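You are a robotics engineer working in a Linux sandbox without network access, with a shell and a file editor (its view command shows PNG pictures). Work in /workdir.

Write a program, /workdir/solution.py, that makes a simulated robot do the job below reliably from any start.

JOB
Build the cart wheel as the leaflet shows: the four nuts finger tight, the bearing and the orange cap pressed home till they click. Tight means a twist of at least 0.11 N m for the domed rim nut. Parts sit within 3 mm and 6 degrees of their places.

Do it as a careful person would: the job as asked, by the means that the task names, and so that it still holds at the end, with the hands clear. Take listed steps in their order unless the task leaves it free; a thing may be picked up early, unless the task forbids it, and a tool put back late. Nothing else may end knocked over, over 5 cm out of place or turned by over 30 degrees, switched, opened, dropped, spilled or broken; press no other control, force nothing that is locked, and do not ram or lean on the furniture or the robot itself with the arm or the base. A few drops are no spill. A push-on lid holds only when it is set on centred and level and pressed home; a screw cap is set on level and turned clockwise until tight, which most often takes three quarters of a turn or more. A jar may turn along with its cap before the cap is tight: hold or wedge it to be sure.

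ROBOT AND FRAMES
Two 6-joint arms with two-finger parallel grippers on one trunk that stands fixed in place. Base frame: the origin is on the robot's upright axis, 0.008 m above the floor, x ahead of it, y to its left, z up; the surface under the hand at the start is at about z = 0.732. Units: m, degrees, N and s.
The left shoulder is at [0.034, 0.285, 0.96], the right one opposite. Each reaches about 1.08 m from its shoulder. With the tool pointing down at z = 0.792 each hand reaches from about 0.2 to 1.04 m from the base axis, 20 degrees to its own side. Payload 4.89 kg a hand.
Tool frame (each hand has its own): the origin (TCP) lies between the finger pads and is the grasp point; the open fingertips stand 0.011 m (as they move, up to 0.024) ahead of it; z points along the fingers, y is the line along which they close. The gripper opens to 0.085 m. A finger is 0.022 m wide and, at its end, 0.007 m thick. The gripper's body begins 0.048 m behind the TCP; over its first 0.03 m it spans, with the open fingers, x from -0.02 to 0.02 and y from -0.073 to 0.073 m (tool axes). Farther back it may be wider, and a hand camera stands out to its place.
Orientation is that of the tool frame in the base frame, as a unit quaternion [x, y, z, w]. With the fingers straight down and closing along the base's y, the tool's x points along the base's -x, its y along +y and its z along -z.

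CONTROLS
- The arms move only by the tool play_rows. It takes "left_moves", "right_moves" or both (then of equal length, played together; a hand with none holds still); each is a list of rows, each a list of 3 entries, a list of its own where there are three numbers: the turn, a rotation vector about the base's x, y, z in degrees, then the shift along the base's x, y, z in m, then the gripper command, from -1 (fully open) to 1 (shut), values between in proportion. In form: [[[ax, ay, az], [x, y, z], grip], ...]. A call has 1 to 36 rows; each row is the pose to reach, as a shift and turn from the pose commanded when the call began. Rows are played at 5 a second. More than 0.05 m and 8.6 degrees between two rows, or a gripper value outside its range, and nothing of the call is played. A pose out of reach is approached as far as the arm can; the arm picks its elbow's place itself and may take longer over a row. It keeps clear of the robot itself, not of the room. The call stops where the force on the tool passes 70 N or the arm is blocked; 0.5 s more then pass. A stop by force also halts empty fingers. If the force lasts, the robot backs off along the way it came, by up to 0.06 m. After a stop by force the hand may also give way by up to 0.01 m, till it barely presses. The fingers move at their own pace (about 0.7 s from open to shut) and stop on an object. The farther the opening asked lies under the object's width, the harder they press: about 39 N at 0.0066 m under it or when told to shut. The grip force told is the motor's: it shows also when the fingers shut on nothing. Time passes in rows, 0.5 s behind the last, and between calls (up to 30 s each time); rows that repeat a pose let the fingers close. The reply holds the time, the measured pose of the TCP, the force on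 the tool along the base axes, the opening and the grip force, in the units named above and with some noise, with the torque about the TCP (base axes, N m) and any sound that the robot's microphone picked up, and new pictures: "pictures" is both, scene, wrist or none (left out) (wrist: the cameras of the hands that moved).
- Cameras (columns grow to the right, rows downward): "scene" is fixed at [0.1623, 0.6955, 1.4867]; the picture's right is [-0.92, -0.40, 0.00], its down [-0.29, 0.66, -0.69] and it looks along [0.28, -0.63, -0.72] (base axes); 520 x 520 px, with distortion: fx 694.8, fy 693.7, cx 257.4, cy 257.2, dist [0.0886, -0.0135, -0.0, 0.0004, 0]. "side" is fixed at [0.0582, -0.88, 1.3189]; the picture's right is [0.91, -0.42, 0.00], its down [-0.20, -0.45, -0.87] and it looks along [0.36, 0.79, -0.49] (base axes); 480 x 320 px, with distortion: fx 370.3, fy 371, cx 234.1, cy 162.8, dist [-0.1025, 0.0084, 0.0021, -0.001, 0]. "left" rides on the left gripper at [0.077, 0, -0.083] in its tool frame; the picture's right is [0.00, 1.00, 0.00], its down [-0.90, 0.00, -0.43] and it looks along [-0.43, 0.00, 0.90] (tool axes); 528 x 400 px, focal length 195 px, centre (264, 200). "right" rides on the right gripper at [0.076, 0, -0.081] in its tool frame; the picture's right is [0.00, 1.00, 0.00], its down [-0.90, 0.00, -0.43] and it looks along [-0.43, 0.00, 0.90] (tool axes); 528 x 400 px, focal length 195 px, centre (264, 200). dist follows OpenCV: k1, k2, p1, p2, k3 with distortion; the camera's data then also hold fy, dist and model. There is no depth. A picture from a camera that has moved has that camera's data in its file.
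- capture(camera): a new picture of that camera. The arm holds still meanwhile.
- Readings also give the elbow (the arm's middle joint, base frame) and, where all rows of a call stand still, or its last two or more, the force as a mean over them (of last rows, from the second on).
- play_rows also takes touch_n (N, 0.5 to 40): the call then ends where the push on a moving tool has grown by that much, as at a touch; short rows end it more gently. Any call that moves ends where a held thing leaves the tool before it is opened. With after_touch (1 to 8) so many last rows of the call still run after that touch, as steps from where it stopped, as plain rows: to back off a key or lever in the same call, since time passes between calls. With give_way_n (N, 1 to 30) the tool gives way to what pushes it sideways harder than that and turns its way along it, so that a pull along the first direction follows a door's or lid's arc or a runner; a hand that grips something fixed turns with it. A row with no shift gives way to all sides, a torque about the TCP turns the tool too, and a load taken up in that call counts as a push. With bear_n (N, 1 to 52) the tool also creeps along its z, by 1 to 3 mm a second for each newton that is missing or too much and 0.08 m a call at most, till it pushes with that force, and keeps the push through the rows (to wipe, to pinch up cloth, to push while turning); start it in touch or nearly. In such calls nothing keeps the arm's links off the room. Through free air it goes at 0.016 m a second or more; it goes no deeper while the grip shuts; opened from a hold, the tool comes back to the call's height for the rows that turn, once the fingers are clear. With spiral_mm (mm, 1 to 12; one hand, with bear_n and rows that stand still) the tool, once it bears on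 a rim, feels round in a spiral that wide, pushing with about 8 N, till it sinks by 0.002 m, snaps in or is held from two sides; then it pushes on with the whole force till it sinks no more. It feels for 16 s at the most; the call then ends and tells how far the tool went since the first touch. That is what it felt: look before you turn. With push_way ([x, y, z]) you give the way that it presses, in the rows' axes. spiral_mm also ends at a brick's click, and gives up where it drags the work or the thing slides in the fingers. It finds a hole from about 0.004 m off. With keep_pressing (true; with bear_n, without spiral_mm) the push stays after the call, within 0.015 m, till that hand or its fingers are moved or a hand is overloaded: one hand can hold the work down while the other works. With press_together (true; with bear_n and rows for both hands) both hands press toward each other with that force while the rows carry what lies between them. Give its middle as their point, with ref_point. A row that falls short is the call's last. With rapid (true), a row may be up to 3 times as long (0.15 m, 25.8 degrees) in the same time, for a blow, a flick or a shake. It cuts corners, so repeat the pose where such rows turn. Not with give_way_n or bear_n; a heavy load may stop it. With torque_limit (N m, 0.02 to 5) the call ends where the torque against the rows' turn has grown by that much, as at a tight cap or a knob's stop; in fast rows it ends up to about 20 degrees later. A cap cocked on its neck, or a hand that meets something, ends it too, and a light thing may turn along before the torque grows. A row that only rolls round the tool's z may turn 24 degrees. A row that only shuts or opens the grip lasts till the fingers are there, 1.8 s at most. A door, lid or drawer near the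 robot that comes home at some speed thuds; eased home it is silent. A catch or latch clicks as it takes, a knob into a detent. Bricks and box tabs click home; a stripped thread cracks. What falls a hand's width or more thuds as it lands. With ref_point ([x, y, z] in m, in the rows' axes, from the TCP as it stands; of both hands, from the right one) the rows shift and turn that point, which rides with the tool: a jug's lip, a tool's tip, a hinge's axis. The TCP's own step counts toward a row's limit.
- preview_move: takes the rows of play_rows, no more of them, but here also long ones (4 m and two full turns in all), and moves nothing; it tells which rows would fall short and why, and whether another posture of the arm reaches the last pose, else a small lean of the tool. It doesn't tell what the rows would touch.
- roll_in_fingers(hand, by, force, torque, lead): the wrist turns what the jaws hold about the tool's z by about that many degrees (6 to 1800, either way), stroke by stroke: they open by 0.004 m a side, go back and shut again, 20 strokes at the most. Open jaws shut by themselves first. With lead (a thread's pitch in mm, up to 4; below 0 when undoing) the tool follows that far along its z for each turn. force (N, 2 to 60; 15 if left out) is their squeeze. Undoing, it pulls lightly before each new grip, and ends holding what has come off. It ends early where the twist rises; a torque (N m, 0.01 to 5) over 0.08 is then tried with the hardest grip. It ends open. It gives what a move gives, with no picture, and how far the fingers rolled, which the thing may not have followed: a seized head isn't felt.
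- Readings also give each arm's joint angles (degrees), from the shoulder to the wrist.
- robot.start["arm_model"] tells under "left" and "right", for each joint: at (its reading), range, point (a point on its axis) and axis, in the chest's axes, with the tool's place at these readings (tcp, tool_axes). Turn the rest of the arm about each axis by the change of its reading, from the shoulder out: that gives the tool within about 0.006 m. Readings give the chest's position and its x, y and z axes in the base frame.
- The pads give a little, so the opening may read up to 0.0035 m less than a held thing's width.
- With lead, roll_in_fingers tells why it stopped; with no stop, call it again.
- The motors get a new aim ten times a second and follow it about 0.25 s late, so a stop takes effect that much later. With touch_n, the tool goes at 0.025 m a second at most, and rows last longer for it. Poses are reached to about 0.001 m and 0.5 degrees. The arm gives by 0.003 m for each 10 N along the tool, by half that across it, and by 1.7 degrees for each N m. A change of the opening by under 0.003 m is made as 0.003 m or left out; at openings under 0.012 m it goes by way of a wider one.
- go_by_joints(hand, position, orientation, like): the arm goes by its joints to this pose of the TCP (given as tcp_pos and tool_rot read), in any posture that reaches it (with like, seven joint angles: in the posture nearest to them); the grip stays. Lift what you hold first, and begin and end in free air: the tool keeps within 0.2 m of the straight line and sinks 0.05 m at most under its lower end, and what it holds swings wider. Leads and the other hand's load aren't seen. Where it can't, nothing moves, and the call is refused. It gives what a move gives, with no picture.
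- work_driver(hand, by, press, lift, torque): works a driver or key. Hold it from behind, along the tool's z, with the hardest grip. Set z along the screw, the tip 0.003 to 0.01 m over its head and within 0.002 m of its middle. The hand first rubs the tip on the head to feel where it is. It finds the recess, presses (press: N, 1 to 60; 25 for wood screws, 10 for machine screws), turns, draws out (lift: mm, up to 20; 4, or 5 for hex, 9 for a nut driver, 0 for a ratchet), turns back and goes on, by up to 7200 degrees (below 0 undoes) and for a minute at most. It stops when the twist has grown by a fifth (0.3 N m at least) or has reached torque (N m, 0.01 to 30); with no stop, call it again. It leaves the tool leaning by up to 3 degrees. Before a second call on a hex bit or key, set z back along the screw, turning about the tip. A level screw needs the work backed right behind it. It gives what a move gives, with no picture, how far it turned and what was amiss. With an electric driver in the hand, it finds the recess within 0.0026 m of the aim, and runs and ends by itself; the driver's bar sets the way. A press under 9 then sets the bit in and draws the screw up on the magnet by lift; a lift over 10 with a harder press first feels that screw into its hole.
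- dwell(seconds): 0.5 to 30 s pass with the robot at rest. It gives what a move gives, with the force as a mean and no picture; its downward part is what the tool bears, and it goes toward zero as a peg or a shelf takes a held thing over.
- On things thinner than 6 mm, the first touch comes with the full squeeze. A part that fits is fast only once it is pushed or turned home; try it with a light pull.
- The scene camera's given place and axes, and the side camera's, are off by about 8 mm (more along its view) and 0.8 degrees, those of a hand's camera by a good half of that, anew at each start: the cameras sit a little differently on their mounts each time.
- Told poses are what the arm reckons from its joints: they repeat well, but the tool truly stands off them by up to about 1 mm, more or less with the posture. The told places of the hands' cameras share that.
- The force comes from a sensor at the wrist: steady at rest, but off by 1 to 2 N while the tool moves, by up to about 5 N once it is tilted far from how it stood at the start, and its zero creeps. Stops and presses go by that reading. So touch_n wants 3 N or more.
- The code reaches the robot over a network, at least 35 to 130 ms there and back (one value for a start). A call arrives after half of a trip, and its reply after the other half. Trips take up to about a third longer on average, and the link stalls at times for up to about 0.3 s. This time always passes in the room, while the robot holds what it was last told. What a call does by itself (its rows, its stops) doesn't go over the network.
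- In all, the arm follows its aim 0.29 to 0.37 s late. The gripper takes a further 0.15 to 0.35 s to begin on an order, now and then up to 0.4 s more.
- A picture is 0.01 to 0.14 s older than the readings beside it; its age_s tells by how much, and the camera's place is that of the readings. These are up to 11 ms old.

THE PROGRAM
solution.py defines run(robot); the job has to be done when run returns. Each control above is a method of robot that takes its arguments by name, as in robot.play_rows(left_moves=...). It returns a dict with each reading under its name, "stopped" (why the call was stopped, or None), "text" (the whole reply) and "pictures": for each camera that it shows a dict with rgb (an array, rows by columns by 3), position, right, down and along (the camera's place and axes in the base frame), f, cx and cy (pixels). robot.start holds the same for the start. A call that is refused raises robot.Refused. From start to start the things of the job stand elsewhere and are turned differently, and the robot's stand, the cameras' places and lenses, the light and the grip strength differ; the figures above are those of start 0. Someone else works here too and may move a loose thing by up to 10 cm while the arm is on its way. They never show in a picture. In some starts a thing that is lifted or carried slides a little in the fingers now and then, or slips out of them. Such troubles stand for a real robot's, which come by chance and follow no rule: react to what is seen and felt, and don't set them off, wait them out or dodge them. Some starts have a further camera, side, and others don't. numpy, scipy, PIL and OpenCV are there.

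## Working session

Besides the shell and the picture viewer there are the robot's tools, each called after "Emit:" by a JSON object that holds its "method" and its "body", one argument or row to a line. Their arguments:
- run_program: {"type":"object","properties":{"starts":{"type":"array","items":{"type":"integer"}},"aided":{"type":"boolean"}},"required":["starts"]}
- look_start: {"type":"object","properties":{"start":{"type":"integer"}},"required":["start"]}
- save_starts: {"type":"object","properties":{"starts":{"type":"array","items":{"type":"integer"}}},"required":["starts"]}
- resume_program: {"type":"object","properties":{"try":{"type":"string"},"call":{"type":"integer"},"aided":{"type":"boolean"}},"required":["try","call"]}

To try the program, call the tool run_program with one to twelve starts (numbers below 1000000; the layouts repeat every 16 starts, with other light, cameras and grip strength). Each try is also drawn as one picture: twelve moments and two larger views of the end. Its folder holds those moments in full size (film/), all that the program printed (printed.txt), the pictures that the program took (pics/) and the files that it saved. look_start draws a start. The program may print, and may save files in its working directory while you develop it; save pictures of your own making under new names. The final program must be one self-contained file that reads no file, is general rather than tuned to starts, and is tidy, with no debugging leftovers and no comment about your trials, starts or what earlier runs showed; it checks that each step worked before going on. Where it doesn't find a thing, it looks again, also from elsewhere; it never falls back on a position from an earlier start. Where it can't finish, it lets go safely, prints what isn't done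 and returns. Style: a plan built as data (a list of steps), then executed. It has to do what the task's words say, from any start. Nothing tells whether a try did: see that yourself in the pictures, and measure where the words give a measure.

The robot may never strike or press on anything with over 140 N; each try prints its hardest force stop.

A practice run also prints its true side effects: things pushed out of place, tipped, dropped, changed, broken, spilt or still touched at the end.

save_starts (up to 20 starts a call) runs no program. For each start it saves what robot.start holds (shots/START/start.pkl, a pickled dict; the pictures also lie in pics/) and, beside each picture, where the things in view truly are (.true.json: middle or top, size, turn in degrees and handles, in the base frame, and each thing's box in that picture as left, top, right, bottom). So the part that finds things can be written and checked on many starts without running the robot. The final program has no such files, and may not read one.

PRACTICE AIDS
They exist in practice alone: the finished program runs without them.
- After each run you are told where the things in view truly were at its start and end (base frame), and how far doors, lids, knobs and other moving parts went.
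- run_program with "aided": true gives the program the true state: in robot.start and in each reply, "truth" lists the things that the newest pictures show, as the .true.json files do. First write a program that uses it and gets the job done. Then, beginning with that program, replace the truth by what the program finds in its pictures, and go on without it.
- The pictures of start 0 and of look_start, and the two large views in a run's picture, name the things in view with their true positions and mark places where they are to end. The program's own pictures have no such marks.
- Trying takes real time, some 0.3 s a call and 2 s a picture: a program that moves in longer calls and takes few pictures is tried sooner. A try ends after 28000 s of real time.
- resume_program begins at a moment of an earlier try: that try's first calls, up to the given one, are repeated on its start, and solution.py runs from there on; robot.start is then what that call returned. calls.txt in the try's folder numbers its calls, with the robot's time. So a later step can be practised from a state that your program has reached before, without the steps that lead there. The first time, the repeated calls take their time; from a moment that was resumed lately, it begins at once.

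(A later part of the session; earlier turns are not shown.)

```bash
cd /workdir && sed -n 1,420p solution.py
```

```text
"""Builds the cart wheel: tyre, face plate, four washers, four nuts, spacer tube, bearing and cap.

The hand cameras are calibrated on the rim, and every part is looked at closely just before it is gripped.
PLAN, at the end of the file, lists the steps. Each step checks its result by touch, twist, sound or sight
and raises Trouble if it failed; it is then tried again.
"""
import contextlib
import functools
import itertools
from dataclasses import dataclass, replace

import cv2
import numpy as np
from scipy.ndimage import map_coordinates
from scipy.optimize import least_squares
from scipy.spatial.transform import Rotation

X, Y, Z = np.eye(3)
DOWN = np.diag([-1.0, 1.0, -1.0])


def unit(v):
    return v / (np.linalg.norm(v, axis=-1, keepdims=True) + 1e-12)


def rotation(vector):
    """Matrix of a rotation vector given in degrees."""
    return Rotation.from_rotvec(np.radians(vector)).as_matrix()


def rotvec(matrix):
    return np.degrees(Rotation.from_matrix(matrix).as_rotvec())


def swing(a, b):
    """Rotation vector of the shortest turn that takes direction a to direction b."""
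    normal = np.cross(a, b)
    return unit(normal) * np.degrees(np.arctan2(np.linalg.norm(normal), a @ b))


def heading(degrees):
    a = np.radians(degrees)
    return np.stack([np.cos(a), np.sin(a), np.zeros_like(a)], -1)


def angle_of(v):
    return np.degrees(np.arctan2(v[1], v[0]))


def wrap(degrees, period=360):
    return (degrees + period / 2) % period - period / 2


def apart(a, b):
    """Level distance."""
    return np.linalg.norm((np.asarray(a) - b)[..., :2], axis=-1)


def at_height(point, z):
    return np.array([point[0], point[1], z])


def grid(centre, half, step):
    """Points of a box grid around centre."""
    axes = [np.arange(-int(h / s), int(h / s) + 1) * s for h, s in np.broadcast(half, step)]
    return centre + np.stack(np.meshgrid(*axes, indexing="ij"), -1).reshape(-1, 3)


class Shot:
    """A picture of a hand camera with the camera's corrected place."""

    FREE_ROWS = 218
    TONES = np.float32([[1 / 3, -1, 2], [1 / 3, -1, -2], [1 / 3, 2, 0]])

    def __init__(self, picture, mount, wood=None):
        self.rgb = cv2.GaussianBlur(np.float32(picture["rgb"]), (0, 0), 0.6)
        self.tone = np.log(self.rgb + 20) @ self.TONES
        self.f = picture["f"]
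        self.middle = np.array([picture["cx"], picture["cy"]]) - 0.5
        self.told_eye = np.array(picture["position"], float)
        self.told_axes = rotation(rotvec(np.array([picture[k] for k in ("right", "down", "along")]).T))
        self.fields = {}
        self.wood = wood
        self.remount(mount)

    def remount(self, mount):
        self.eye = self.told_eye + self.told_axes @ mount[:3]
        self.axes = self.told_axes @ rotation(np.degrees(mount[3:]))

    def pixel(self, points):
        q = (points - self.eye) @ self.axes
        return self.middle + self.f * q[..., :2] / np.maximum(q[..., 2:], 1e-3)

    def on_level(self, pixel, z):
        ray = self.axes @ np.append((pixel - self.middle) / self.f, 1)
        return self.eye + ray * (z - self.eye[2]) / min(ray[2], -1e-3)

    def shows(self, pixels, border=3):
        return ((pixels > border) & (pixels < [self.rgb.shape[1] - border, self.FREE_ROWS])).all(-1)

    def sample(self, image, pixels, how=cv2.INTER_LINEAR):
        return cv2.remap(image, np.float32(pixels), None, how, borderMode=cv2.BORDER_REPLICATE)

    def cue(self, name):
        """A colour map in which the bare wood is even, lit or shaded."""
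        if name not in self.fields:
            r, g, b = cv2.split(self.rgb / np.float32(self.wood))
            level = (r + g + b) / 3 + 0.15
            near, around = (cv2.GaussianBlur(level, (0, 0), blur) for blur in (1.2, 12))
            light = np.log(level)
            contrast = light - np.float32(cv2.medianBlur(np.uint8(np.clip(50 * light + 100, 0, 255)), 61)) / 50 + 2
            brass = np.maximum((2 * g - r - b) / around, contrast - 0.2).clip(max=0.4)
            glints = cv2.morphologyEx(light, cv2.MORPH_GRADIENT, np.ones((3, 3))).clip(max=0.15)
            self.fields.update(grey=(b - 0.7 * r - 0.3 * g) / near, red=(r - g) / near, light=0.5 * light,
                               brass=brass, mirror=np.maximum(brass, -contrast - 0.1).clip(max=0.35),
                               glints=3 * cv2.medianBlur(glints, 5))
        return self.fields[name]

    def across(self, points, tangents):
        """Pixels of outline points, and the directions across the outline there."""
        pixels = self.pixel(points)
        along = unit(self.pixel(points + 1e-4 * tangents) - pixels)
        return pixels, along[..., ::-1] * [1, -1]

    def edge_field(self, blur):
        """Edge directions as doubled angles, each with a strength that saturates at one."""
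        if blur not in self.fields:
            gx, gy = (cv2.Sobel(self.tone, -1, *order) / 8 for order in ((1, 0), (0, 1)))
            tensor = np.stack([(gx * gx - gy * gy).sum(2), (2 * gx * gy).sum(2), (gx * gx + gy * gy).sum(2)], -1)
            strength = tensor[..., :2] / (tensor[..., 2:] + 0.04 ** 2)
            self.fields[blur] = cv2.GaussianBlur(strength, (0, 0), blur)
        return self.fields[blur]

    def support(self, outline, places, blur):
        """How well the picture's edges follow an outline shifted to each of the places."""
        pixels, n = self.across(outline[0] + places[:, None], outline[1])
        parts = np.array_split(pixels, len(pixels) // 30000 + 1)
        edges = np.concatenate([self.sample(self.edge_field(blur), part) for part in parts])
        match = edges[..., 0] * (n[..., 0] ** 2 - n[..., 1] ** 2) + edges[..., 1] * 2 * n[..., 0] * n[..., 1]
        seen = self.shows(pixels)
        return (match * seen).sum(1) / np.maximum(seen.sum(1), 0.6 * seen.shape[1])

    def nearest_edges(self, outline, reach):
        """The strongest edge within reach pixels across the outline at each of its points."""
        pixels, normals = self.across(*outline)
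        steps = np.arange(-reach - 0.5, reach + 0.6, 0.25)
        line = self.sample(self.rgb, pixels[:, None] + normals[:, None] * steps[:, None], cv2.INTER_CUBIC) @ self.TONES
        slope = np.linalg.norm(line[:, 4:] - line[:, :-4], axis=2)
        peak = np.clip(slope.argmax(1), 1, slope.shape[1] - 2)
        before, top, after = (slope[np.arange(len(peak)), peak + k] for k in (-1, 0, 1))
        good = (top >= before) & (top >= after) & (top > 4) & self.shows(pixels)
        shift = steps[peak + 2] + good * 0.125 * (before - after) / np.minimum(before - 2 * top + after, -1e-6)
        return pixels + normals * shift[:, None], normals, good


def rings(*circles, count=48):
    """Outline (points and tangents) of level circles given as (radius, height)."""
    out = heading(np.arange(count) * 360 / count)
    return (np.concatenate([r * out + h * Z for r, h in circles]), np.tile(np.cross(Z, out), (len(circles), 1)))


def median_colour(shots, points):
    return np.median(np.vstack([shot.sample(shot.rgb, shot.pixel(points)[None])[0, shot.shows(shot.pixel(points))]
                                for shot in shots]), 0)


def best_place(shots, outline, places, blur):
    """Where the outline fits best; of several shots, two have to agree."""
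    scores = np.sort([shot.support(outline, places, blur) for shot in shots], 0)[-2:]
    score = 0.7 * scores[0] + 0.3 * scores[-1]
    return places[score.argmax()], score.max()


def agreement(shots, outline_of):
    """How well the shots' edges follow an outline, on average."""
    return np.mean([shot.support(outline_of(shot), np.zeros((1, 3)), 1) for shot in shots])


def fit_outline(shots, outline_of, x, reaches=(3, 2, 1.5), prior=lambda x: []):
    """Parameters x for which outline_of(x, shot) lies on the edges of all shots."""
    for reach in reaches:
        found = [shot.nearest_edges(outline_of(x, shot), reach) for shot in shots]
        x = fit_edges(shots, found, outline_of, x, reach / 5, prior)
    return x


def fit_edges(shots, found, outline_of, x, spread, prior):
    def misses(x):
        return np.concatenate([((shot.pixel(outline_of(x, shot)[0]) - edges) * normals).sum(1)[good]
                               for shot, (edges, normals, good) in zip(shots, found)] + [prior(x), [0]])
    return least_squares(misses, x, loss="cauchy", f_scale=spread, x_scale=0.001, max_nfev=30).x


@dataclass(frozen=True)
class Kind:
    """A part of the kit: its size, and how it is gripped (fingertips over its foot, openings)."""
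    name: str
    radius: float
    height: float
    tips: float
    widths: tuple
    opening: float
    shut: float = 0.0


TYRE = Kind("tyre", 0.125, 0.053, 0.023, (0.044, 0.057), 0.075)
PLATE = Kind("face plate", 0.086, 0.014, 0.0045, (0.044, 0.05), 0.06)
WASHER = Kind("washer", 0.0115, 0.0022, -0.0002, (0.0204, 0.024), 0.029, 0.0192)
NUT = Kind("nut", 0.0066, 0.017, 0.002, (0.0105, 0.0205), 0.023)
TUBE = Kind("spacer tube", 0.011, 0.042, 0.03, (0.019, 0.049), 0.032)
BEARING = Kind("bearing", 0.02, 0.013, 0.006, (0.033, 0.042), 0.05)
CAP = Kind("cap", 0.0235, 0.012, 0.004, (0.041, 0.05), 0.057)
BIG = TYRE, PLATE

BOARD_HALF, BOARD_THICKNESS, TABLE_EDGE = np.array([0.16, 0.425]), 0.012, -0.21
PEG_ROW, PEG_ROW_HALF, PEG_SEAT = -0.128, 0.16, 0.009
DRUM_RADIUS, DRUM_TOP, PLATE_TOP, HUB_TOP = 0.0727, 0.0557, 0.0588, 0.076
STUD_CIRCLE, STUD_TOP, THREAD_PITCH = 0.054, 0.0711, 0.00125
TYRE_BORE, TYRE_TOP, COLLAR_RADIUS, COLLAR_BORE, TUBE_BORE = 0.074, 0.055, 0.024, 0.0205, 0.008
TOPS = {TUBE: 0.064, BEARING: 0.078, CAP: 0.082}  # over the rim's foot, when they are home
WASHER_FLAT = 22.5  # degrees from one of the washer's eight corners to the middle of a side
WASHER_PINCH = 0.0201  # a harder grip squeezes a flat washer out from under the pads
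NUT_CORNERS = 0.0139  # a wider grip than this is across the nut's corners


@dataclass(eq=False)
class Part:
    """A part as it rests: the point under its middle, its axes (x along it if it lies), the part that it covers."""
    kind: Kind
    foot: np.ndarray
    axes: np.ndarray
    lying: bool = False
    score: float = 0.0
    under: "Part" = None
    sure: bool = False

    def points(self):
        radius, height = self.kind.radius, self.kind.height
        if self.lying:
            local = np.array(list(itertools.product((-height / 2, height / 2), (-radius, radius), (0, 2 * radius))))
        else:
            local = rings((radius, 0), (radius, height), (radius / 2, 0), (radius / 2, height), count=24)[0]
        return self.foot + local @ self.axes.T

    def leans(self):
        """Whether it is tilted by more than the cameras may be wrong by."""
        return np.linalg.norm(swing(Z, self.axes[:, 2])) > {TYRE: 2.5, PLATE: 2.5, WASHER: 18}.get(self.kind, 9)


@dataclass(frozen=True)
class Look:
    """How a small part shows from above in one stance: a pattern (over x, y in mm) in a colour map."""
    kind: Kind
    lying: bool
    cue: str
    height: float
    extent: int
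    enough: float
    pattern: callable
    turns: range = range(1)
    may_lean: bool = False
    shift: float = 0.0

    @functools.lru_cache(None)
    def template(self, turn=0):
        """The pattern at 1 mm a pixel, and the pixels of it that count."""
        size = 2 * self.extent + 1
        x, y = (np.mgrid[:4 * size, :4 * size] + 0.5) / 4 - size / 2
        c, s, _ = heading(turn)
        fine = np.float32(self.pattern(c * x + s * y, c * y - s * x, np.hypot(x, y)))
        image = cv2.GaussianBlur(cv2.resize(fine, (size, size), interpolation=cv2.INTER_AREA), (0, 0), 0.8)
        used = cv2.dilate(np.float32(abs(image) > 0.15), cv2.getStructuringElement(cv2.MORPH_ELLIPSE, (9, 9)))
        image = (image - image[used > 0].mean()) * used
        return image / np.linalg.norm(image), used


LOOKS = (
    Look(NUT, True, "grey", 0.0125, 15, 0.7, lambda x, y, r: (abs(y) < 4) & (r < 8.8), range(0, 180, 20), shift=0.001),
    Look(NUT, False, "grey", 0.016, 13, 0.68, lambda x, y, r: (r < 4.4) + 0.3 * (r < 7)),
    Look(NUT, True, "glints", 0.008, 15, 0.68, lambda x, y, r: (abs(y) < 7) & (r < 10), range(0, 180, 20)),
    Look(NUT, False, "glints", 0.01, 13, 0.72, lambda x, y, r: r < 7.5),
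    Look(TUBE, True, "grey", 0.021, 29, 0.78, lambda x, y, r: (abs(x) < 21) & (abs(y) < 8), range(0, 180, 15), True),
    Look(TUBE, False, "grey", 0.042, 16, 0.65, lambda x, y, r: (r > 8.3) & (r < 11)),
    Look(TUBE, False, "glints", 0.042, 16, 0.62, lambda x, y, r: (r > 7.3) & (r < 11.7)),
    Look(WASHER, False, "brass", 0.0022, 17, 0.75, lambda x, y, r: (r > 4.3) & (r < 11.5), may_lean=True),
    Look(WASHER, False, "mirror", 0.0022, 17, 0.8, lambda x, y, r: (r > 4.3) & (r < 11.5), may_lean=True),
    Look(BEARING, False, "red", 0.013, 25, 0.65, lambda x, y, r: (abs(r - 13) < 2) - 0.25 * (abs(r - 14) < 6),
         may_lean=True),
    Look(CAP, False, "red", 0.0075, 30, 0.8, lambda x, y, r: r < 24, may_lean=True),
)
FAINT = 0.035


def top_view(shots, cue, centre, half):
    """A colour map of the level through centre at 1 mm a pixel, blended from the shots."""
    rows, columns = np.ceil(np.broadcast_to(half, 2) * 1000).astype(int)
    points = centre + np.mgrid[-rows:rows + 1, -columns:columns + 1, :1].T[0].swapaxes(0, 1) / 1000
    total, count = 0, 0
    for shot in shots:
        pixels = shot.pixel(points)
        seen = shot.shows(pixels)
        total, count = total + (seen + 1e-3) * shot.sample(shot.cue(cue), pixels), count + seen + 1e-3
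    return np.float32(total / count), points, count > 0.5


def spot(shots, look, centre, half):
    """Places on the level through centre where a part may rest."""
    image, points, seen = top_view(shots, look.cue, centre + look.height * Z, half + look.extent / 1000)
    scores = []
    for turn in look.turns:
        template, used = look.template(turn)
        spread = cv2.filter2D(image ** 2, -1, used) - cv2.filter2D(image, -1, used) ** 2 / used.sum()
        scores.append(cv2.filter2D(image, -1, template) / np.sqrt(abs(spread) + used.sum() * FAINT ** 2))
    best, turns = np.max(scores, 0) * seen, np.argmax(scores, 0)
    inside = (abs(points - centre)[..., :2] <= half).all(-1)
    peaks = (best == cv2.dilate(best, np.ones((17, 17)))) & (best > 0.75 * look.enough) & inside
    feet = points - look.height * Z
    return [Part(look.kind, feet[i, j], rotation(look.turns[turns[i, j]] * Z), look.lying, best[i, j])
            for i, j in np.argwhere(peaks)]


def refine(shots, look, part):
    """The place and lie for which the part's pattern fits all shots best."""
    template, used = look.template()
    pattern = template[used > 0]
    local = np.pad(np.argwhere(used > 0) - look.extent, ((0, 0), (0, 1))) / 1000
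    free = np.array([look.may_lean and not look.lying, look.may_lean, look.lying])
    top = part.foot + look.height * part.axes[:, 2]
    shots = [shot for shot in shots if shot.shows(shot.pixel(top + local @ part.axes.T)).mean() > 0.9]
    if len(shots) < 2:
        return replace(part, score=0)

    def pose(x):
        return top + x[:3] / 1000, part.axes @ rotation(3 * x[3:] * free)

    def samples(x):
        place, axes = pose(x)
        points = place + local @ axes.T
        values = np.array([map_coordinates(shot.cue(look.cue), shot.pixel(points).T[::-1], float, 1, "nearest")
                           for shot in shots])
        values -= values.mean(1, keepdims=True)
        return values / np.sqrt((values ** 2).sum(1, keepdims=True) + len(local) * FAINT ** 2)

    def misses(x):
        return np.append(samples(x) - pattern, x * 0.002)

    def slopes(x):
        return np.array([misses(x + step) - misses(x - step) for step in 0.2 * np.eye(6)]).T / 0.4

    x = least_squares(misses, np.zeros(6), slopes, max_nfev=20, ftol=1e-4).x
    place, axes = pose(x)
    if look.kind is NUT and look.lying and dome_lead(shots, place, axes) < 0:
        axes = axes @ rotation(180 * Z)
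    values = samples(x)
    two_agree = np.sort(values @ pattern)[-2] > 0.47
    score = two_agree * (unit(values.mean(0)) @ pattern) * np.linalg.norm(values, axis=1).max()
    return Part(look.kind, place + axes @ [look.shift, 0, -look.height], axes, look.lying, score)


def dome_lead(shots, top, axes):
    """Above zero if a lying nut's dome is at its x end: the flat is evenly lit, the dome is not."""
    strip = top + grid(0, (0.0071, 0.0021, 0), 0.0005).reshape(29, -1, 3) @ axes.T
    lead = 0
    for shot in shots:
        light = shot.sample(shot.cue("light"), shot.pixel(strip))
        uneven = (light - light[11:18].mean(0)) ** 2
        lead += np.log((np.sqrt(uneven[21:28].mean()) + 0.005) / (np.sqrt(uneven[1:8].mean()) + 0.005))
    return lead


def distinct(parts):
    """Of sightings that overlap, the best."""
    kept = []
    for part in sorted(parts, key=lambda part: -part.score):
        if all(apart(part.foot, other.foot) > 0.008 + max(part.kind.radius, other.kind.radius) for other in kept):
            kept.append(part)
    return kept


def placed(outline, foot, axes):
    return foot + outline[0] @ axes.T, outline[1] @ axes.T


DRUM_OUTLINE = rings((DRUM_RADIUS, DRUM_TOP), count=90)
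RIM_OUTLINE = rings((DRUM_RADIUS, DRUM_TOP), (0.019, HUB_TOP), count=24)
CIRCLES = {TYRE: [(0.1245, 0.0405), (0.0751, 0.003)], PLATE: [(PLATE.radius, 0.0026), (COLLAR_BORE, PLATE.height)]}
OUTLINES = {kind: rings(*circles, count=36) for kind, circles in CIRCLES.items()}


def stud_outline(centre, turn, shot):
    """The flanks of the four studs as a camera sees them."""
    studs = centre + STUD_CIRCLE * heading(turn + 90 * np.arange(4))
    flanks = 0.004 * unit(np.cross(Z, studs - shot.eye))
    points = np.concatenate([studs + side * flanks + h * Z for side in (-1, 1) for h in np.linspace(0.06, 0.07, 5)])
    return points, np.tile(Z, (len(points), 1))


def hole_outline(plate, turn):
    points, tangents = rings((0.0045, 0.0026), count=12)
    holes = STUD_CIRCLE * heading(turn + 90 * np.arange(4))
    return placed(((holes[:, None] + points).reshape(-1, 3), np.tile(tangents, (4, 1))), plate.foot, plate.axes)


def board_outline(centre, turn):
    corners = BOARD_HALF * np.array([[1, 1], [-1, 1], [-1, -1], [1, -1], [1, 1]])
    sides = [np.pad(np.linspace(a, b, 30)[1:-1], ((0, 0), (0, 1))) for a, b in zip(corners, corners[1:])]
    tangents = unit(np.vstack([np.gradient(side, axis=0) for side in sides]))
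    return placed((np.vstack(sides), tangents), centre, rotation(turn * Z))


def best_turn(shots, outline_of):
    """The turn, within a quarter, at which a fourfold outline fits."""
    turn = max(range(90), key=lambda turn: agreement(shots, lambda shot: outline_of(turn, shot)))
    x = fit_outline(shots, lambda x, shot: outline_of(np.degrees(x[0]), shot), np.radians([turn]), (2, 1.5))
    return np.degrees(x[0])


def fit_round(shots, kind, stances):
    """The tyre or the plate, from the stances (lean, feet) that fit the shots best."""
    def outline_of(x, _):
```

```bash
cd /workdir && sed -n 420,860p solution.py
```

```text
    def outline_of(x, _):
        return placed(OUTLINES[kind], x[:3], rotation(np.degrees([x[3], x[4], 0])))

    def best(lean, feet, blur):
        return *best_place(shots, placed(OUTLINES[kind], 0, rotation(lean)), feet, blur), lean

    parts = []
    for foot, _, lean in sorted((best(*stance, 2.5) for stance in stances), key=lambda found: -found[1])[:4]:
        foot = best(lean, grid(foot, 0.013, (0.004, 0.004, 0.006)), 2)[0]
        x = fit_outline(shots, outline_of, np.append(foot, np.radians(lean[:2])), (4, 3, 2, 1.5), lambda x: x[3:] * 10)
        part = Part(kind, x[:3], rotation(np.degrees([x[3], x[4], 0])))
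        part.score = agreement(shots, lambda _: placed(rings(CIRCLES[kind][0]), part.foot, part.axes))
        parts.append(part)
    return max(parts, key=lambda part: part.score)


def fit_mount(shots, centre):
    """The rim's foot and the camera's true seat, from views of the drum's edge from all round."""
    found = []
    for shot in shots:
        seen_at, _ = best_place([shot], RIM_OUTLINE, grid(centre, 0.024 * np.ones(3), 0.002), 1.5)
        seen_at = fit_outline([shot], lambda x, _: placed(DRUM_OUTLINE, x, np.eye(3)), seen_at)
        found.append(shot.nearest_edges(placed(DRUM_OUTLINE, seen_at, np.eye(3)), 1.5))

    def outline_of(x, shot):
        shot.remount(x[3:])
        return placed(DRUM_OUTLINE, x[:3], np.eye(3))

    def prior(x):
        return x[3:] / 0.04

    x = fit_edges(shots, found, outline_of, np.append(centre, np.zeros(6)), 3, prior)
    x = fit_outline(shots, outline_of, x, prior=prior)
    if min(agreement([shot], lambda shot: outline_of(x, shot)) for shot in shots) < 0.25:
        raise Trouble("the rim's edge does not fit the pictures")
    return x[:3], x[3:]


class Trouble(Exception):
    """Something did not work out; the step may be tried again."""


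class Unreachable(Trouble):
    """The hand has no room or reach for a move."""


FULL_OPENING, PAD_HALF = 0.085, 0.011
GIVE = 0.00045  # m for each N along the tool
ARM_LENGTH, WRIST_ASIDE, WRIST_LENGTH, TOOL_LENGTH = 0.818, 0.134, 0.1, 0.242
UPRIGHT_REACH = 0.92
CAMERA = np.array([0.076, 0.0, -0.082])


def fingertip(opening):
    """How far the fingertips stand ahead of the TCP."""
    return np.sqrt(0.0575 ** 2 - (opening / 2 - 0.0055) ** 2) - 0.033


@functools.lru_cache(None)
def hand_points(opening, shut_to=None):
    """Points on the outside of the hand (tool frame), with the room its fingers sweep as they shut."""
    half, inner = opening / 2, (shut_to or opening) / 2
    end = fingertip(2 * inner)
    # Slices across the hand: x from and to, y from and to on either side, z, the spacing of the points.
    fingers = [(-PAD_HALF, PAD_HALF, inner, half + 0.007 + 0.22 * back, end - back, 0.004)
               for back in (0, 0.006, 0.012, 0.018)]
    body = [(-0.014, 0.014, half, half + 0.018, end - 0.035, 0.008),
            (-0.02, 0.02, half, half + 0.031, end - 0.052, 0.015),
            (-0.02, 0.02, 0, 0.063 + 0.12 * opening, -0.05, 0.015),
            (-0.04, 0.1, 0, 0.036, -0.074, 0.015),
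            (-0.054, -0.04, 0, 0.025, -0.088, 0.015),
            (-0.06, 0.06, 0.06, 0.06, -0.2, 0.015)]
    return np.array([(x, side * y, z) for x0, x1, y0, y1, z, gap in fingers + body for side in (-1, 1)
                     for x in np.linspace(x0, x1, int((x1 - x0) / gap) + 2)
                     for y in np.linspace(y0, y1, int((y1 - y0) / gap) + 2)])


class Arm:
    """One arm, moved through poses that are given in the base frame as (place, axes)."""

    def __init__(self, robot, side):
        self.robot, self.side = robot, side
        self.base = np.add(robot.start["arm_model"][side]["point"][0], robot.start["chest position"])
        self.mount, self.offset, self.wood, self.load = np.zeros(6), np.zeros(3), None, None
        self.read(robot.start)
        self.aim, self.opening, self.lost_at = (self.place, self.axes), min(self.width, FULL_OPENING), self.place

    def read(self, reply):
        self.reply = reply
        self.place, self.force, self.torque = (
            np.array(reply[f"{self.side}_{name}"]) for name in ("tcp_pos", "wrist_force", "wrist_torque"))
        self.width = reply[f"{self.side}_grip_width"]
        self.axes = Rotation.from_quat(reply[f"{self.side}_tool_rot"]).as_matrix()

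    def facing(self, place, axes=DOWN):
        """Heading of the arm's plane with the tool at this pose."""
        wrist = place - TOOL_LENGTH * axes[:, 2]
        offset = np.degrees(np.arcsin(min(1, WRIST_ASIDE / apart(wrist, self.base))))
        return angle_of(wrist - self.base) + np.sign(self.base[1]) * offset

    def may_reach(self, place, axes):
        """Whether a pose is within the arm's length and the wrist's range."""
        across = heading(self.facing(place, axes) + 90)
        span = place - TOOL_LENGTH * axes[:, 2] - WRIST_LENGTH * unit(np.cross(axes[:, 2], across)) - self.base
        return np.linalg.norm(np.cross(span, across)) < ARM_LENGTH and abs(self.lean_and_roll(place, axes)[1]) < 170

    def lean_and_roll(self, place, axes):
        """The tool's lean from straight down, and its roll from the middle of the wrist's range."""
        lean = swing(-Z, axes[:, 2])
        return lean, wrap(angle_of(-rotation(-lean) @ axes[:, 0]) - self.facing(place, axes))

    def roll(self):
        return self.lean_and_roll(*self.aim)[1]

    def line(self, start, end, step, turn):
        """Poses from start to end that keep the wrist's roll inside its range."""
        (lean0, roll0), (lean1, roll1) = self.lean_and_roll(*start), self.lean_and_roll(*end)
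        yaw0, yaw1 = roll0 + self.facing(*start), roll1 + self.facing(*end)
        count = int(max(np.linalg.norm(end[0] - start[0]) / step,
                        (np.linalg.norm(lean1 - lean0) + abs(yaw1 - yaw0)) / turn)) + 1
        return [(start[0] + k * (end[0] - start[0]),
                 rotation(lean0 + k * (lean1 - lean0)) @ rotation((yaw0 + k * (yaw1 - yaw0)) * Z) @ DOWN)
                for k in np.arange(1, count + 1) / count]

    def through(self, stations, step, turn):
        """Poses from the present aim through all the stations."""
        return [pose for leg in zip([self.aim] + stations, stations) for pose in self.line(*leg, step, turn)]

    def rows(self, poses):
        grip = float(np.clip(1 - 2 * self.opening / FULL_OPENING, -1, 1))
        rows, last = [], np.zeros(3)
        for place, axes in poses:
            turn = rotvec(axes @ self.aim[1].T)
            last = min(turn, turn - 360 * unit(turn), key=lambda turn: np.linalg.norm(turn - last))
            rows.append([last.tolist(), (place - self.aim[0]).tolist(), grip])
        return {f"{self.side}_moves": rows}

    def reaches(self, poses):
        way = self.through(poses, 0.06, 12)
        way = way[::-(len(way) // 36 + 1)][::-1]
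        try:
            return "every row is in reach" in self.robot.preview_move(**self.rows(way))["text"]
        except self.robot.Refused:
            return False

    def call(self, control, **arguments):
        try:
            self.read(control(**arguments))
        except self.robot.Refused as refusal:
            raise Trouble(f"a move was refused: {refusal}")

    def play(self, poses, **options):
        """Go through the poses; tells whether the touch or twist that was asked for stopped the hand."""
        while poses:
            batch, poses = poses[:36], poses[36:]
            self.call(self.robot.play_rows, **self.rows(batch), **options)
            stopped = self.reply["stopped"]
            pushed_to = self.place if stopped else self.place - GIVE * self.force[2] * Z, self.axes
            amiss = 0 if batch[-1] is self.aim else np.linalg.norm(pushed_to[0] - batch[-1][0])
            short = amiss > 0.012 or "out of reach" in self.reply["text"]
            self.aim = pushed_to if stopped or short or "bear_n" in options else batch[-1]
            if self.load and not self.holds(self.load):
                self.lost_at = batch[max(0, self.reached(batch) - 2)][0]
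                raise Trouble(f"the {self.load.part.kind.name} slipped out of the fingers")
            if stopped and "left the tool" in stopped:
                poses = self.resumed(batch) + poses
            elif stopped and options.keys() & {"touch_n", "torque_limit", "bear_n"}:
                return True
            elif stopped or short and "bear_n" not in options:
                raise Trouble(stopped or f"the {self.side} hand fell short of its aim")
        return False

    def reached(self, poses):
        """At which of the poses a move has ended."""
        return int(np.argmin([np.linalg.norm(place - self.place) + np.linalg.norm(axes - self.axes) / 10
                              for place, axes in poses]))

    def resumed(self, poses):
        """The rest of a move that was cut short because the fingers came off something they had touched."""
        rest = poses[self.reached(poses):]
        return self.line(self.aim, rest[0], 0.02, 8) + rest[1:]

    def glide(self, poses, **options):
        """Go through free air and come to rest; the next move makes up for what is then amiss."""
        self.play(poses + poses[-1:] * 3, rapid=True, **options)
        self.aim = self.place, self.axes

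    def move(self, place, axes=None, step=0.02, turn=8, **options):
        return self.play(self.line(self.aim, (place, self.aim[1] if axes is None else axes), step, turn), **options)

    def rise(self, by, step=0.02):
        self.move(self.aim[0] + by * Z, step=step)

    def lower(self, place, axes, beyond=0.004, force=4):
        """Go down to place, and slowly a little beyond, until the tool touches; tells whether it did."""
        near, poses = self.aim, []
        if near[0][2] > place[2] + 0.003:
            near = place + 0.002 * Z, axes
            poses = self.line(self.aim, near, 0.004, 4)
        return self.play(poses + self.line(near, (place - beyond * Z, axes), 0.0015, 4), touch_n=force)

    def feel_round(self, millimetres, force):
        self.play([self.aim] * 4, bear_n=force, spiral_mm=millimetres)

    def grip(self, opening):
        self.opening = opening
        self.play([self.aim])

    def holds(self, grasp):
        least, most = grasp.part.kind.widths
        return least < self.width < most and self.opening < max(least, self.width - 0.0012)

    def let_go(self, opening):
        self.load = None
        self.grip(opening)

    def twist(self, degrees, **options):
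        """Turn the hand clockwise, following a thread down, or back at the same height."""
        count = int(abs(degrees) / 24) + 1
        feed = THREAD_PITCH * max(0, degrees) / 360 * Z
        return self.play([(self.aim[0] - k * feed, rotation(-k * degrees * Z) @ self.aim[1])
                          for k in np.arange(1, count + 1) / count], rapid=True, **options)

    def unscrew(self):
        self.call(self.robot.roll_in_fingers, hand=self.side, by=-1800, force=40, torque=1, lead=-1000 * THREAD_PITCH)
        self.aim = self.place, self.axes

    def shot(self):
        """The hand camera's picture from the last move."""
        return Shot(self.reply["pictures"][self.side], self.mount, self.wood)


class Bench:
    """What is known of the board, the wheel on it and the loose parts around it."""

    def __init__(self, centre):
        self.centre, self.stud_turn = centre, 45.0
        self.board, self.board_axes = centre, np.eye(3)
        self.loose, self.pegs, self.fitted, self.on_studs = [], [], [], [[] for _ in range(4)]

    def align(self, shots, about):
        """Take the board's turn from its edges; it is near one of the given turns."""
        turns = np.add.outer(about, np.arange(-1.2, 1.25, 0.1)).ravel()
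        turn = max(turns, key=lambda turn: agreement(shots, lambda _: board_outline(self.board, turn)))
        self.board_axes = rotation(turn * Z)

    def on_board(self, x, y, z=0.0):
        return self.board + self.board_axes @ [x, y, z]

    def in_board(self, points):
        return (points - self.board) @ self.board_axes

    def small_parts(self):
        return [part for part in self.loose if part.kind not in BIG]

    def stud(self, index):
        return self.centre + STUD_CIRCLE * heading(self.stud_turn + 90 * index)

    def levels(self, point, within):
        """Heights of the surfaces that reach to within this distance of a point, the highest first."""
        beyond_board = (abs(self.in_board(point)[:2]) - BOARD_HALF).max()
        beyond_wheel = apart(point, self.centre) - (TYRE.radius if TYRE in self.fitted else DRUM_RADIUS)
        beyond_plate = apart(point, self.centre) - PLATE.radius if PLATE in self.fitted else np.inf
        beyond_hub = apart(point, self.centre) - COLLAR_RADIUS if PLATE in self.fitted else np.inf
        edges = np.inf, beyond_hub, beyond_plate, beyond_wheel, beyond_board, -np.inf
        heights = HUB_TOP, PLATE_TOP, TYRE_TOP, 0, -BOARD_THICKNESS
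        return [self.board[2] + height for height, inner, outer in zip(heights, edges, edges[1:])
                if inner > -within and outer < within]

    def looks_on(self, level):
        """The looks of the parts that may be loose on a level; on the face plate, steel shows by its glints."""
        on_plate = PLATE in self.fitted and abs(level - self.board[2] - PLATE_TOP) < 0.001
        return [look for look in LOOKS if (on_plate or look.cue != "glints")
                and not all(look.kind in self.fitted + kinds for kinds in self.on_studs)]

    def in_peg_row(self, point, within):
        x, y, _ = self.in_board(point)
        return abs(x - PEG_ROW) < within and abs(y) < PEG_ROW_HALF

    def on_peg(self, part):
        return part.kind is WASHER and abs(part.foot[2] - self.board[2] - PEG_SEAT) < 0.003 and not part.leans()

    def in_tyres_way(self, part):
        """Whether the tyre would cover a small part or wall it in."""
        reach = TYRE.radius + (0.018 if part.kind is WASHER else 0.04)
        return part.kind not in BIG and apart(part.foot, self.centre) < reach

    def may_hold(self, part):
        """Whether a loose part can be here: not off the table, on the leaflet, in a bigger part or on its seat."""
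        x, y, _ = self.in_board(part.foot)
        on_leaflet = x > 0.2 and abs(y) < 0.35 and part.kind in (CAP, BEARING)
        hidden = any(apart(part.foot, big.foot) < big.kind.radius + 0.003 for big in self.loose if big.kind is PLATE)
        seats = [(self.stud(k), 0.008) for k in range(4)]
        if part.kind not in (BEARING, CAP):
            seats.append((self.centre, 0.03))
        seated = any(apart(part.foot, seat) < radius for seat, radius in seats)
        return x > TABLE_EDGE and not (on_leaflet or hidden or seated or self.in_wheel(part))

    def in_wheel(self, part):
        low = part.foot[2] < self.centre[2] + 0.04
        return part.kind is not TYRE and low and apart(part.foot, self.centre) < PLATE.radius

    def stances(self, kind, near):
        """How a big part may rest about here, as (lean, feet): flat, or with one side up on the wheel."""
        feet = grid(at_height(near, self.board[2]), (0.2, 0.2, 0), 0.004)
        yield np.zeros(3), feet
        feet = feet[apart(feet, self.centre) < TYRE.radius + PLATE.radius]
        for bearing, lean, level in itertools.product(range(0, 360, 30), (0, 10, 20, 30), (0, DRUM_TOP, HUB_TOP)):
            sector = feet[abs(wrap(angle_of((feet - self.centre).T) - bearing)) < 18]
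            if len(sector) and (lean or level):
                yield lean * heading(bearing + 90), sector + (level + kind.radius * np.sin(np.radians(lean))) * Z

    def obstacles(self, but=None):
        """Rounded blocks in the board's frame: x, y, half length, half width, rounding, top."""
        blocks = [(0, 0, 2, 2, 0, -BOARD_THICKNESS - 0.001), (0, 0, *BOARD_HALF, 0, -0.001)]
        blocks += [(0.6, 0, 0.41 - 0.015 * k, 0.35, 0, 0.04 * (k + 1)) for k in range(7)]
        posts = [(self.centre, PLATE.radius, PLATE_TOP - 0.001 if PLATE in self.fitted else 0.004),
                 (self.centre, TYRE.radius if TYRE in self.fitted else DRUM_RADIUS, TYRE_TOP - 0.001),
                 (self.centre, COLLAR_RADIUS, HUB_TOP + 0.006), *[(peg, 0.007, 0.017) for peg in self.pegs]]
        for k, kinds in enumerate(self.on_studs):
            posts.append((self.stud(k), 0.0075, 0.078) if NUT in kinds else (self.stud(k), 0.004, STUD_TOP))
            posts += [(self.stud(k), WASHER.radius, PLATE_TOP + 0.001)] * (WASHER in kinds)
        posts = [post for post in posts if but is None or apart(post[0], but.foot) > 0.004]
        for part in self.loose:
            if part is not but:
                points = part.points() - part.foot
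                posts.append((part.foot, apart(points, 0).max(), points[:, 2].max()))
        for foot, radius, height in posts:
            x, y, z = self.in_board(foot)
            blocks.append((x, y, 0, 0, radius, z + height))
        return np.array(blocks)

    def gaps(self, points, blocks):
        """For each point and block: how far the point is beside it, and how far under its top."""
        local = self.in_board(points)[:, None]
        beside = np.linalg.norm(np.maximum(abs(local[..., :2] - blocks[:, :2]) - blocks[:, 2:4], 0), axis=2)
        return beside - blocks[:, 4], blocks[:, 5] - local[..., 2]

    def room(self, points, blocks):
        """The least level gap between the points and whatever stands higher than they."""
        beside, under = self.gaps(points, blocks)
        return beside[under > 0].min(initial=1.0)

    def safe_height(self, body, place, axes, blocks):
        """The lowest height of the TCP at which the body keeps well clear of all."""
        beside, under = self.gaps(place + body @ axes.T, blocks)
        return place[2] + under[beside < 0.025].max() + 0.014


@dataclass
class Grasp:
    """A pose of the hand on a part. A rough one serves only to bring the part to a better place."""
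    part: Part
    place: np.ndarray
    axes: np.ndarray
    width: float
    opening: float
    shut: float
    tips: float
    rough: bool

    def carried(self):
        """The part's points in the tool frame."""
        return (self.part.points() - self.place) @ self.axes

    def pose_for(self, foot, turn):
        """The hand's pose that has the part's foot at this place, the part turned by this matrix."""
        return foot + turn @ (self.place - self.part.foot), turn @ self.axes

    def levelled(self, spin):
        return rotation(spin * Z) @ rotation(swing(self.part.axes[:, 2], Z))


FINGERS_DOWN = np.diag([1.0, -1.0, -1.0])
HIGH, CRUISE = 1.08, 0.052
STANDING_TILT, TIGHT = 66, 0.2
GENTLY = 2.3, 3.5  # N; a harder push on its edge tips a disc in the fingers
LEANS = 0, 6, -6, 12, -12, 20, -20, 30, -30, 45, -45, 55, -55

OVERVIEW = np.array([(0.52, -0.22), (0.72, -0.22), (0.8, -0.1), (0.69, 0.0), (0.52, 0.02)])

# The hand's roll, its lean and its place from the rim's foot, to have the rim all over the picture.
RIM_VIEWS = ((-120, 0 * X, (0.03, 0, 0.1)), (-60, 0 * X, (0.05, 0.08, 0.11)), (0, 25 * X, (0, 0, 0.1)),
             (0, 0 * X, (0.11, 0, 0.16)), (0, -20 * Y, (0, 0, 0.1)), (60, 0 * X, (0.05, -0.08, 0.11)),
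             (120, 0 * X, (0.03, 0, 0.1)))


class Job:
    """The steps of the job, and the looking and handling that they are made of."""

    def __init__(self, robot):
        self.arms = self.left, self.right = Arm(robot, "left"), Arm(robot, "right")
        self.fitter, self.busy, self.bench, self.last_laid = self.right, self.left, None, self.right.place
        self.phases, self.chance, self.setbacks = itertools.count(60, 45), np.random.default_rng(0), 0

    # Getting about

    def body(self, arm):
        points = hand_points(arm.width if arm.load else arm.opening)
        return np.vstack([points, arm.load.carried()]) if arm.load else points

    def lifted(self, arm, place, axes, cruise=CRUISE):
        """The pose, raised till the hand and its load are clear of everything."""
        body, bench = self.body(arm), self.bench
        over_board = bench.board[2] + cruise - (body @ axes[2]).min()
        over_things = bench.safe_height(body, place, axes, bench.obstacles())
        return at_height(place, max(place[2], over_board, over_things)), axes

    def route(self, arm, place, axes, via=()):
        """The way up, over whatever lies between, and down to the pose."""
        step, turn = (0.035, 14) if arm.load else (0.05, 22)
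        way = [arm.aim] + arm.through([*via, (place, axes)], step, turn)
        heights = np.array([self.lifted(arm, *pose, cruise=0 if arm.load else CRUISE)[0][2] for pose in way])
        index = np.arange(len(way))
        heights = (heights - 0.7 * step * abs(index - index[:, None])).max(1)
        heights = np.minimum(np.maximum.accumulate(heights), np.maximum.accumulate(heights[::-1])[::-1])
        way = [(at_height(p, z), a) for (p, a), z in zip(way, heights)]
        poses = arm.line(arm.aim, way[0], step, turn) + way[:1] if heights[0] > arm.aim[0][2] + 0.004 else []
        for start, end in zip(way, way[1:]):
            poses += arm.line(start, end, 1.5 * step, 25)
        if heights[-1] > place[2] + 1e-4:
            poses += way[-1:] + arm.line(way[-1], (place, axes), 0.025, turn)
        return poses

    def travel(self, arm, place, axes, via=(), **options):
        self.make_way(arm)
        arm.glide(self.route(arm, place, axes, via), **options)

    def withdraw(self, arm):
        """Take the hand up and to its own side."""
        arm.rise(max(0.01, HIGH - arm.aim[0][2]) if self.bench is None else 0.03, step=0.04)
        pose = np.array([0.5, 1.15 * arm.base[1], HIGH]), DOWN
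        arm.glide(arm.line(arm.aim, pose, 0.05, 22) if self.bench is None else self.route(arm, *pose))

    def make_way(self, arm):
        """One arm at a time is over the bench."""
        if self.busy is not arm:
            self.withdraw(self.busy)
            self.busy = arm

    def owner(self, kind):
```

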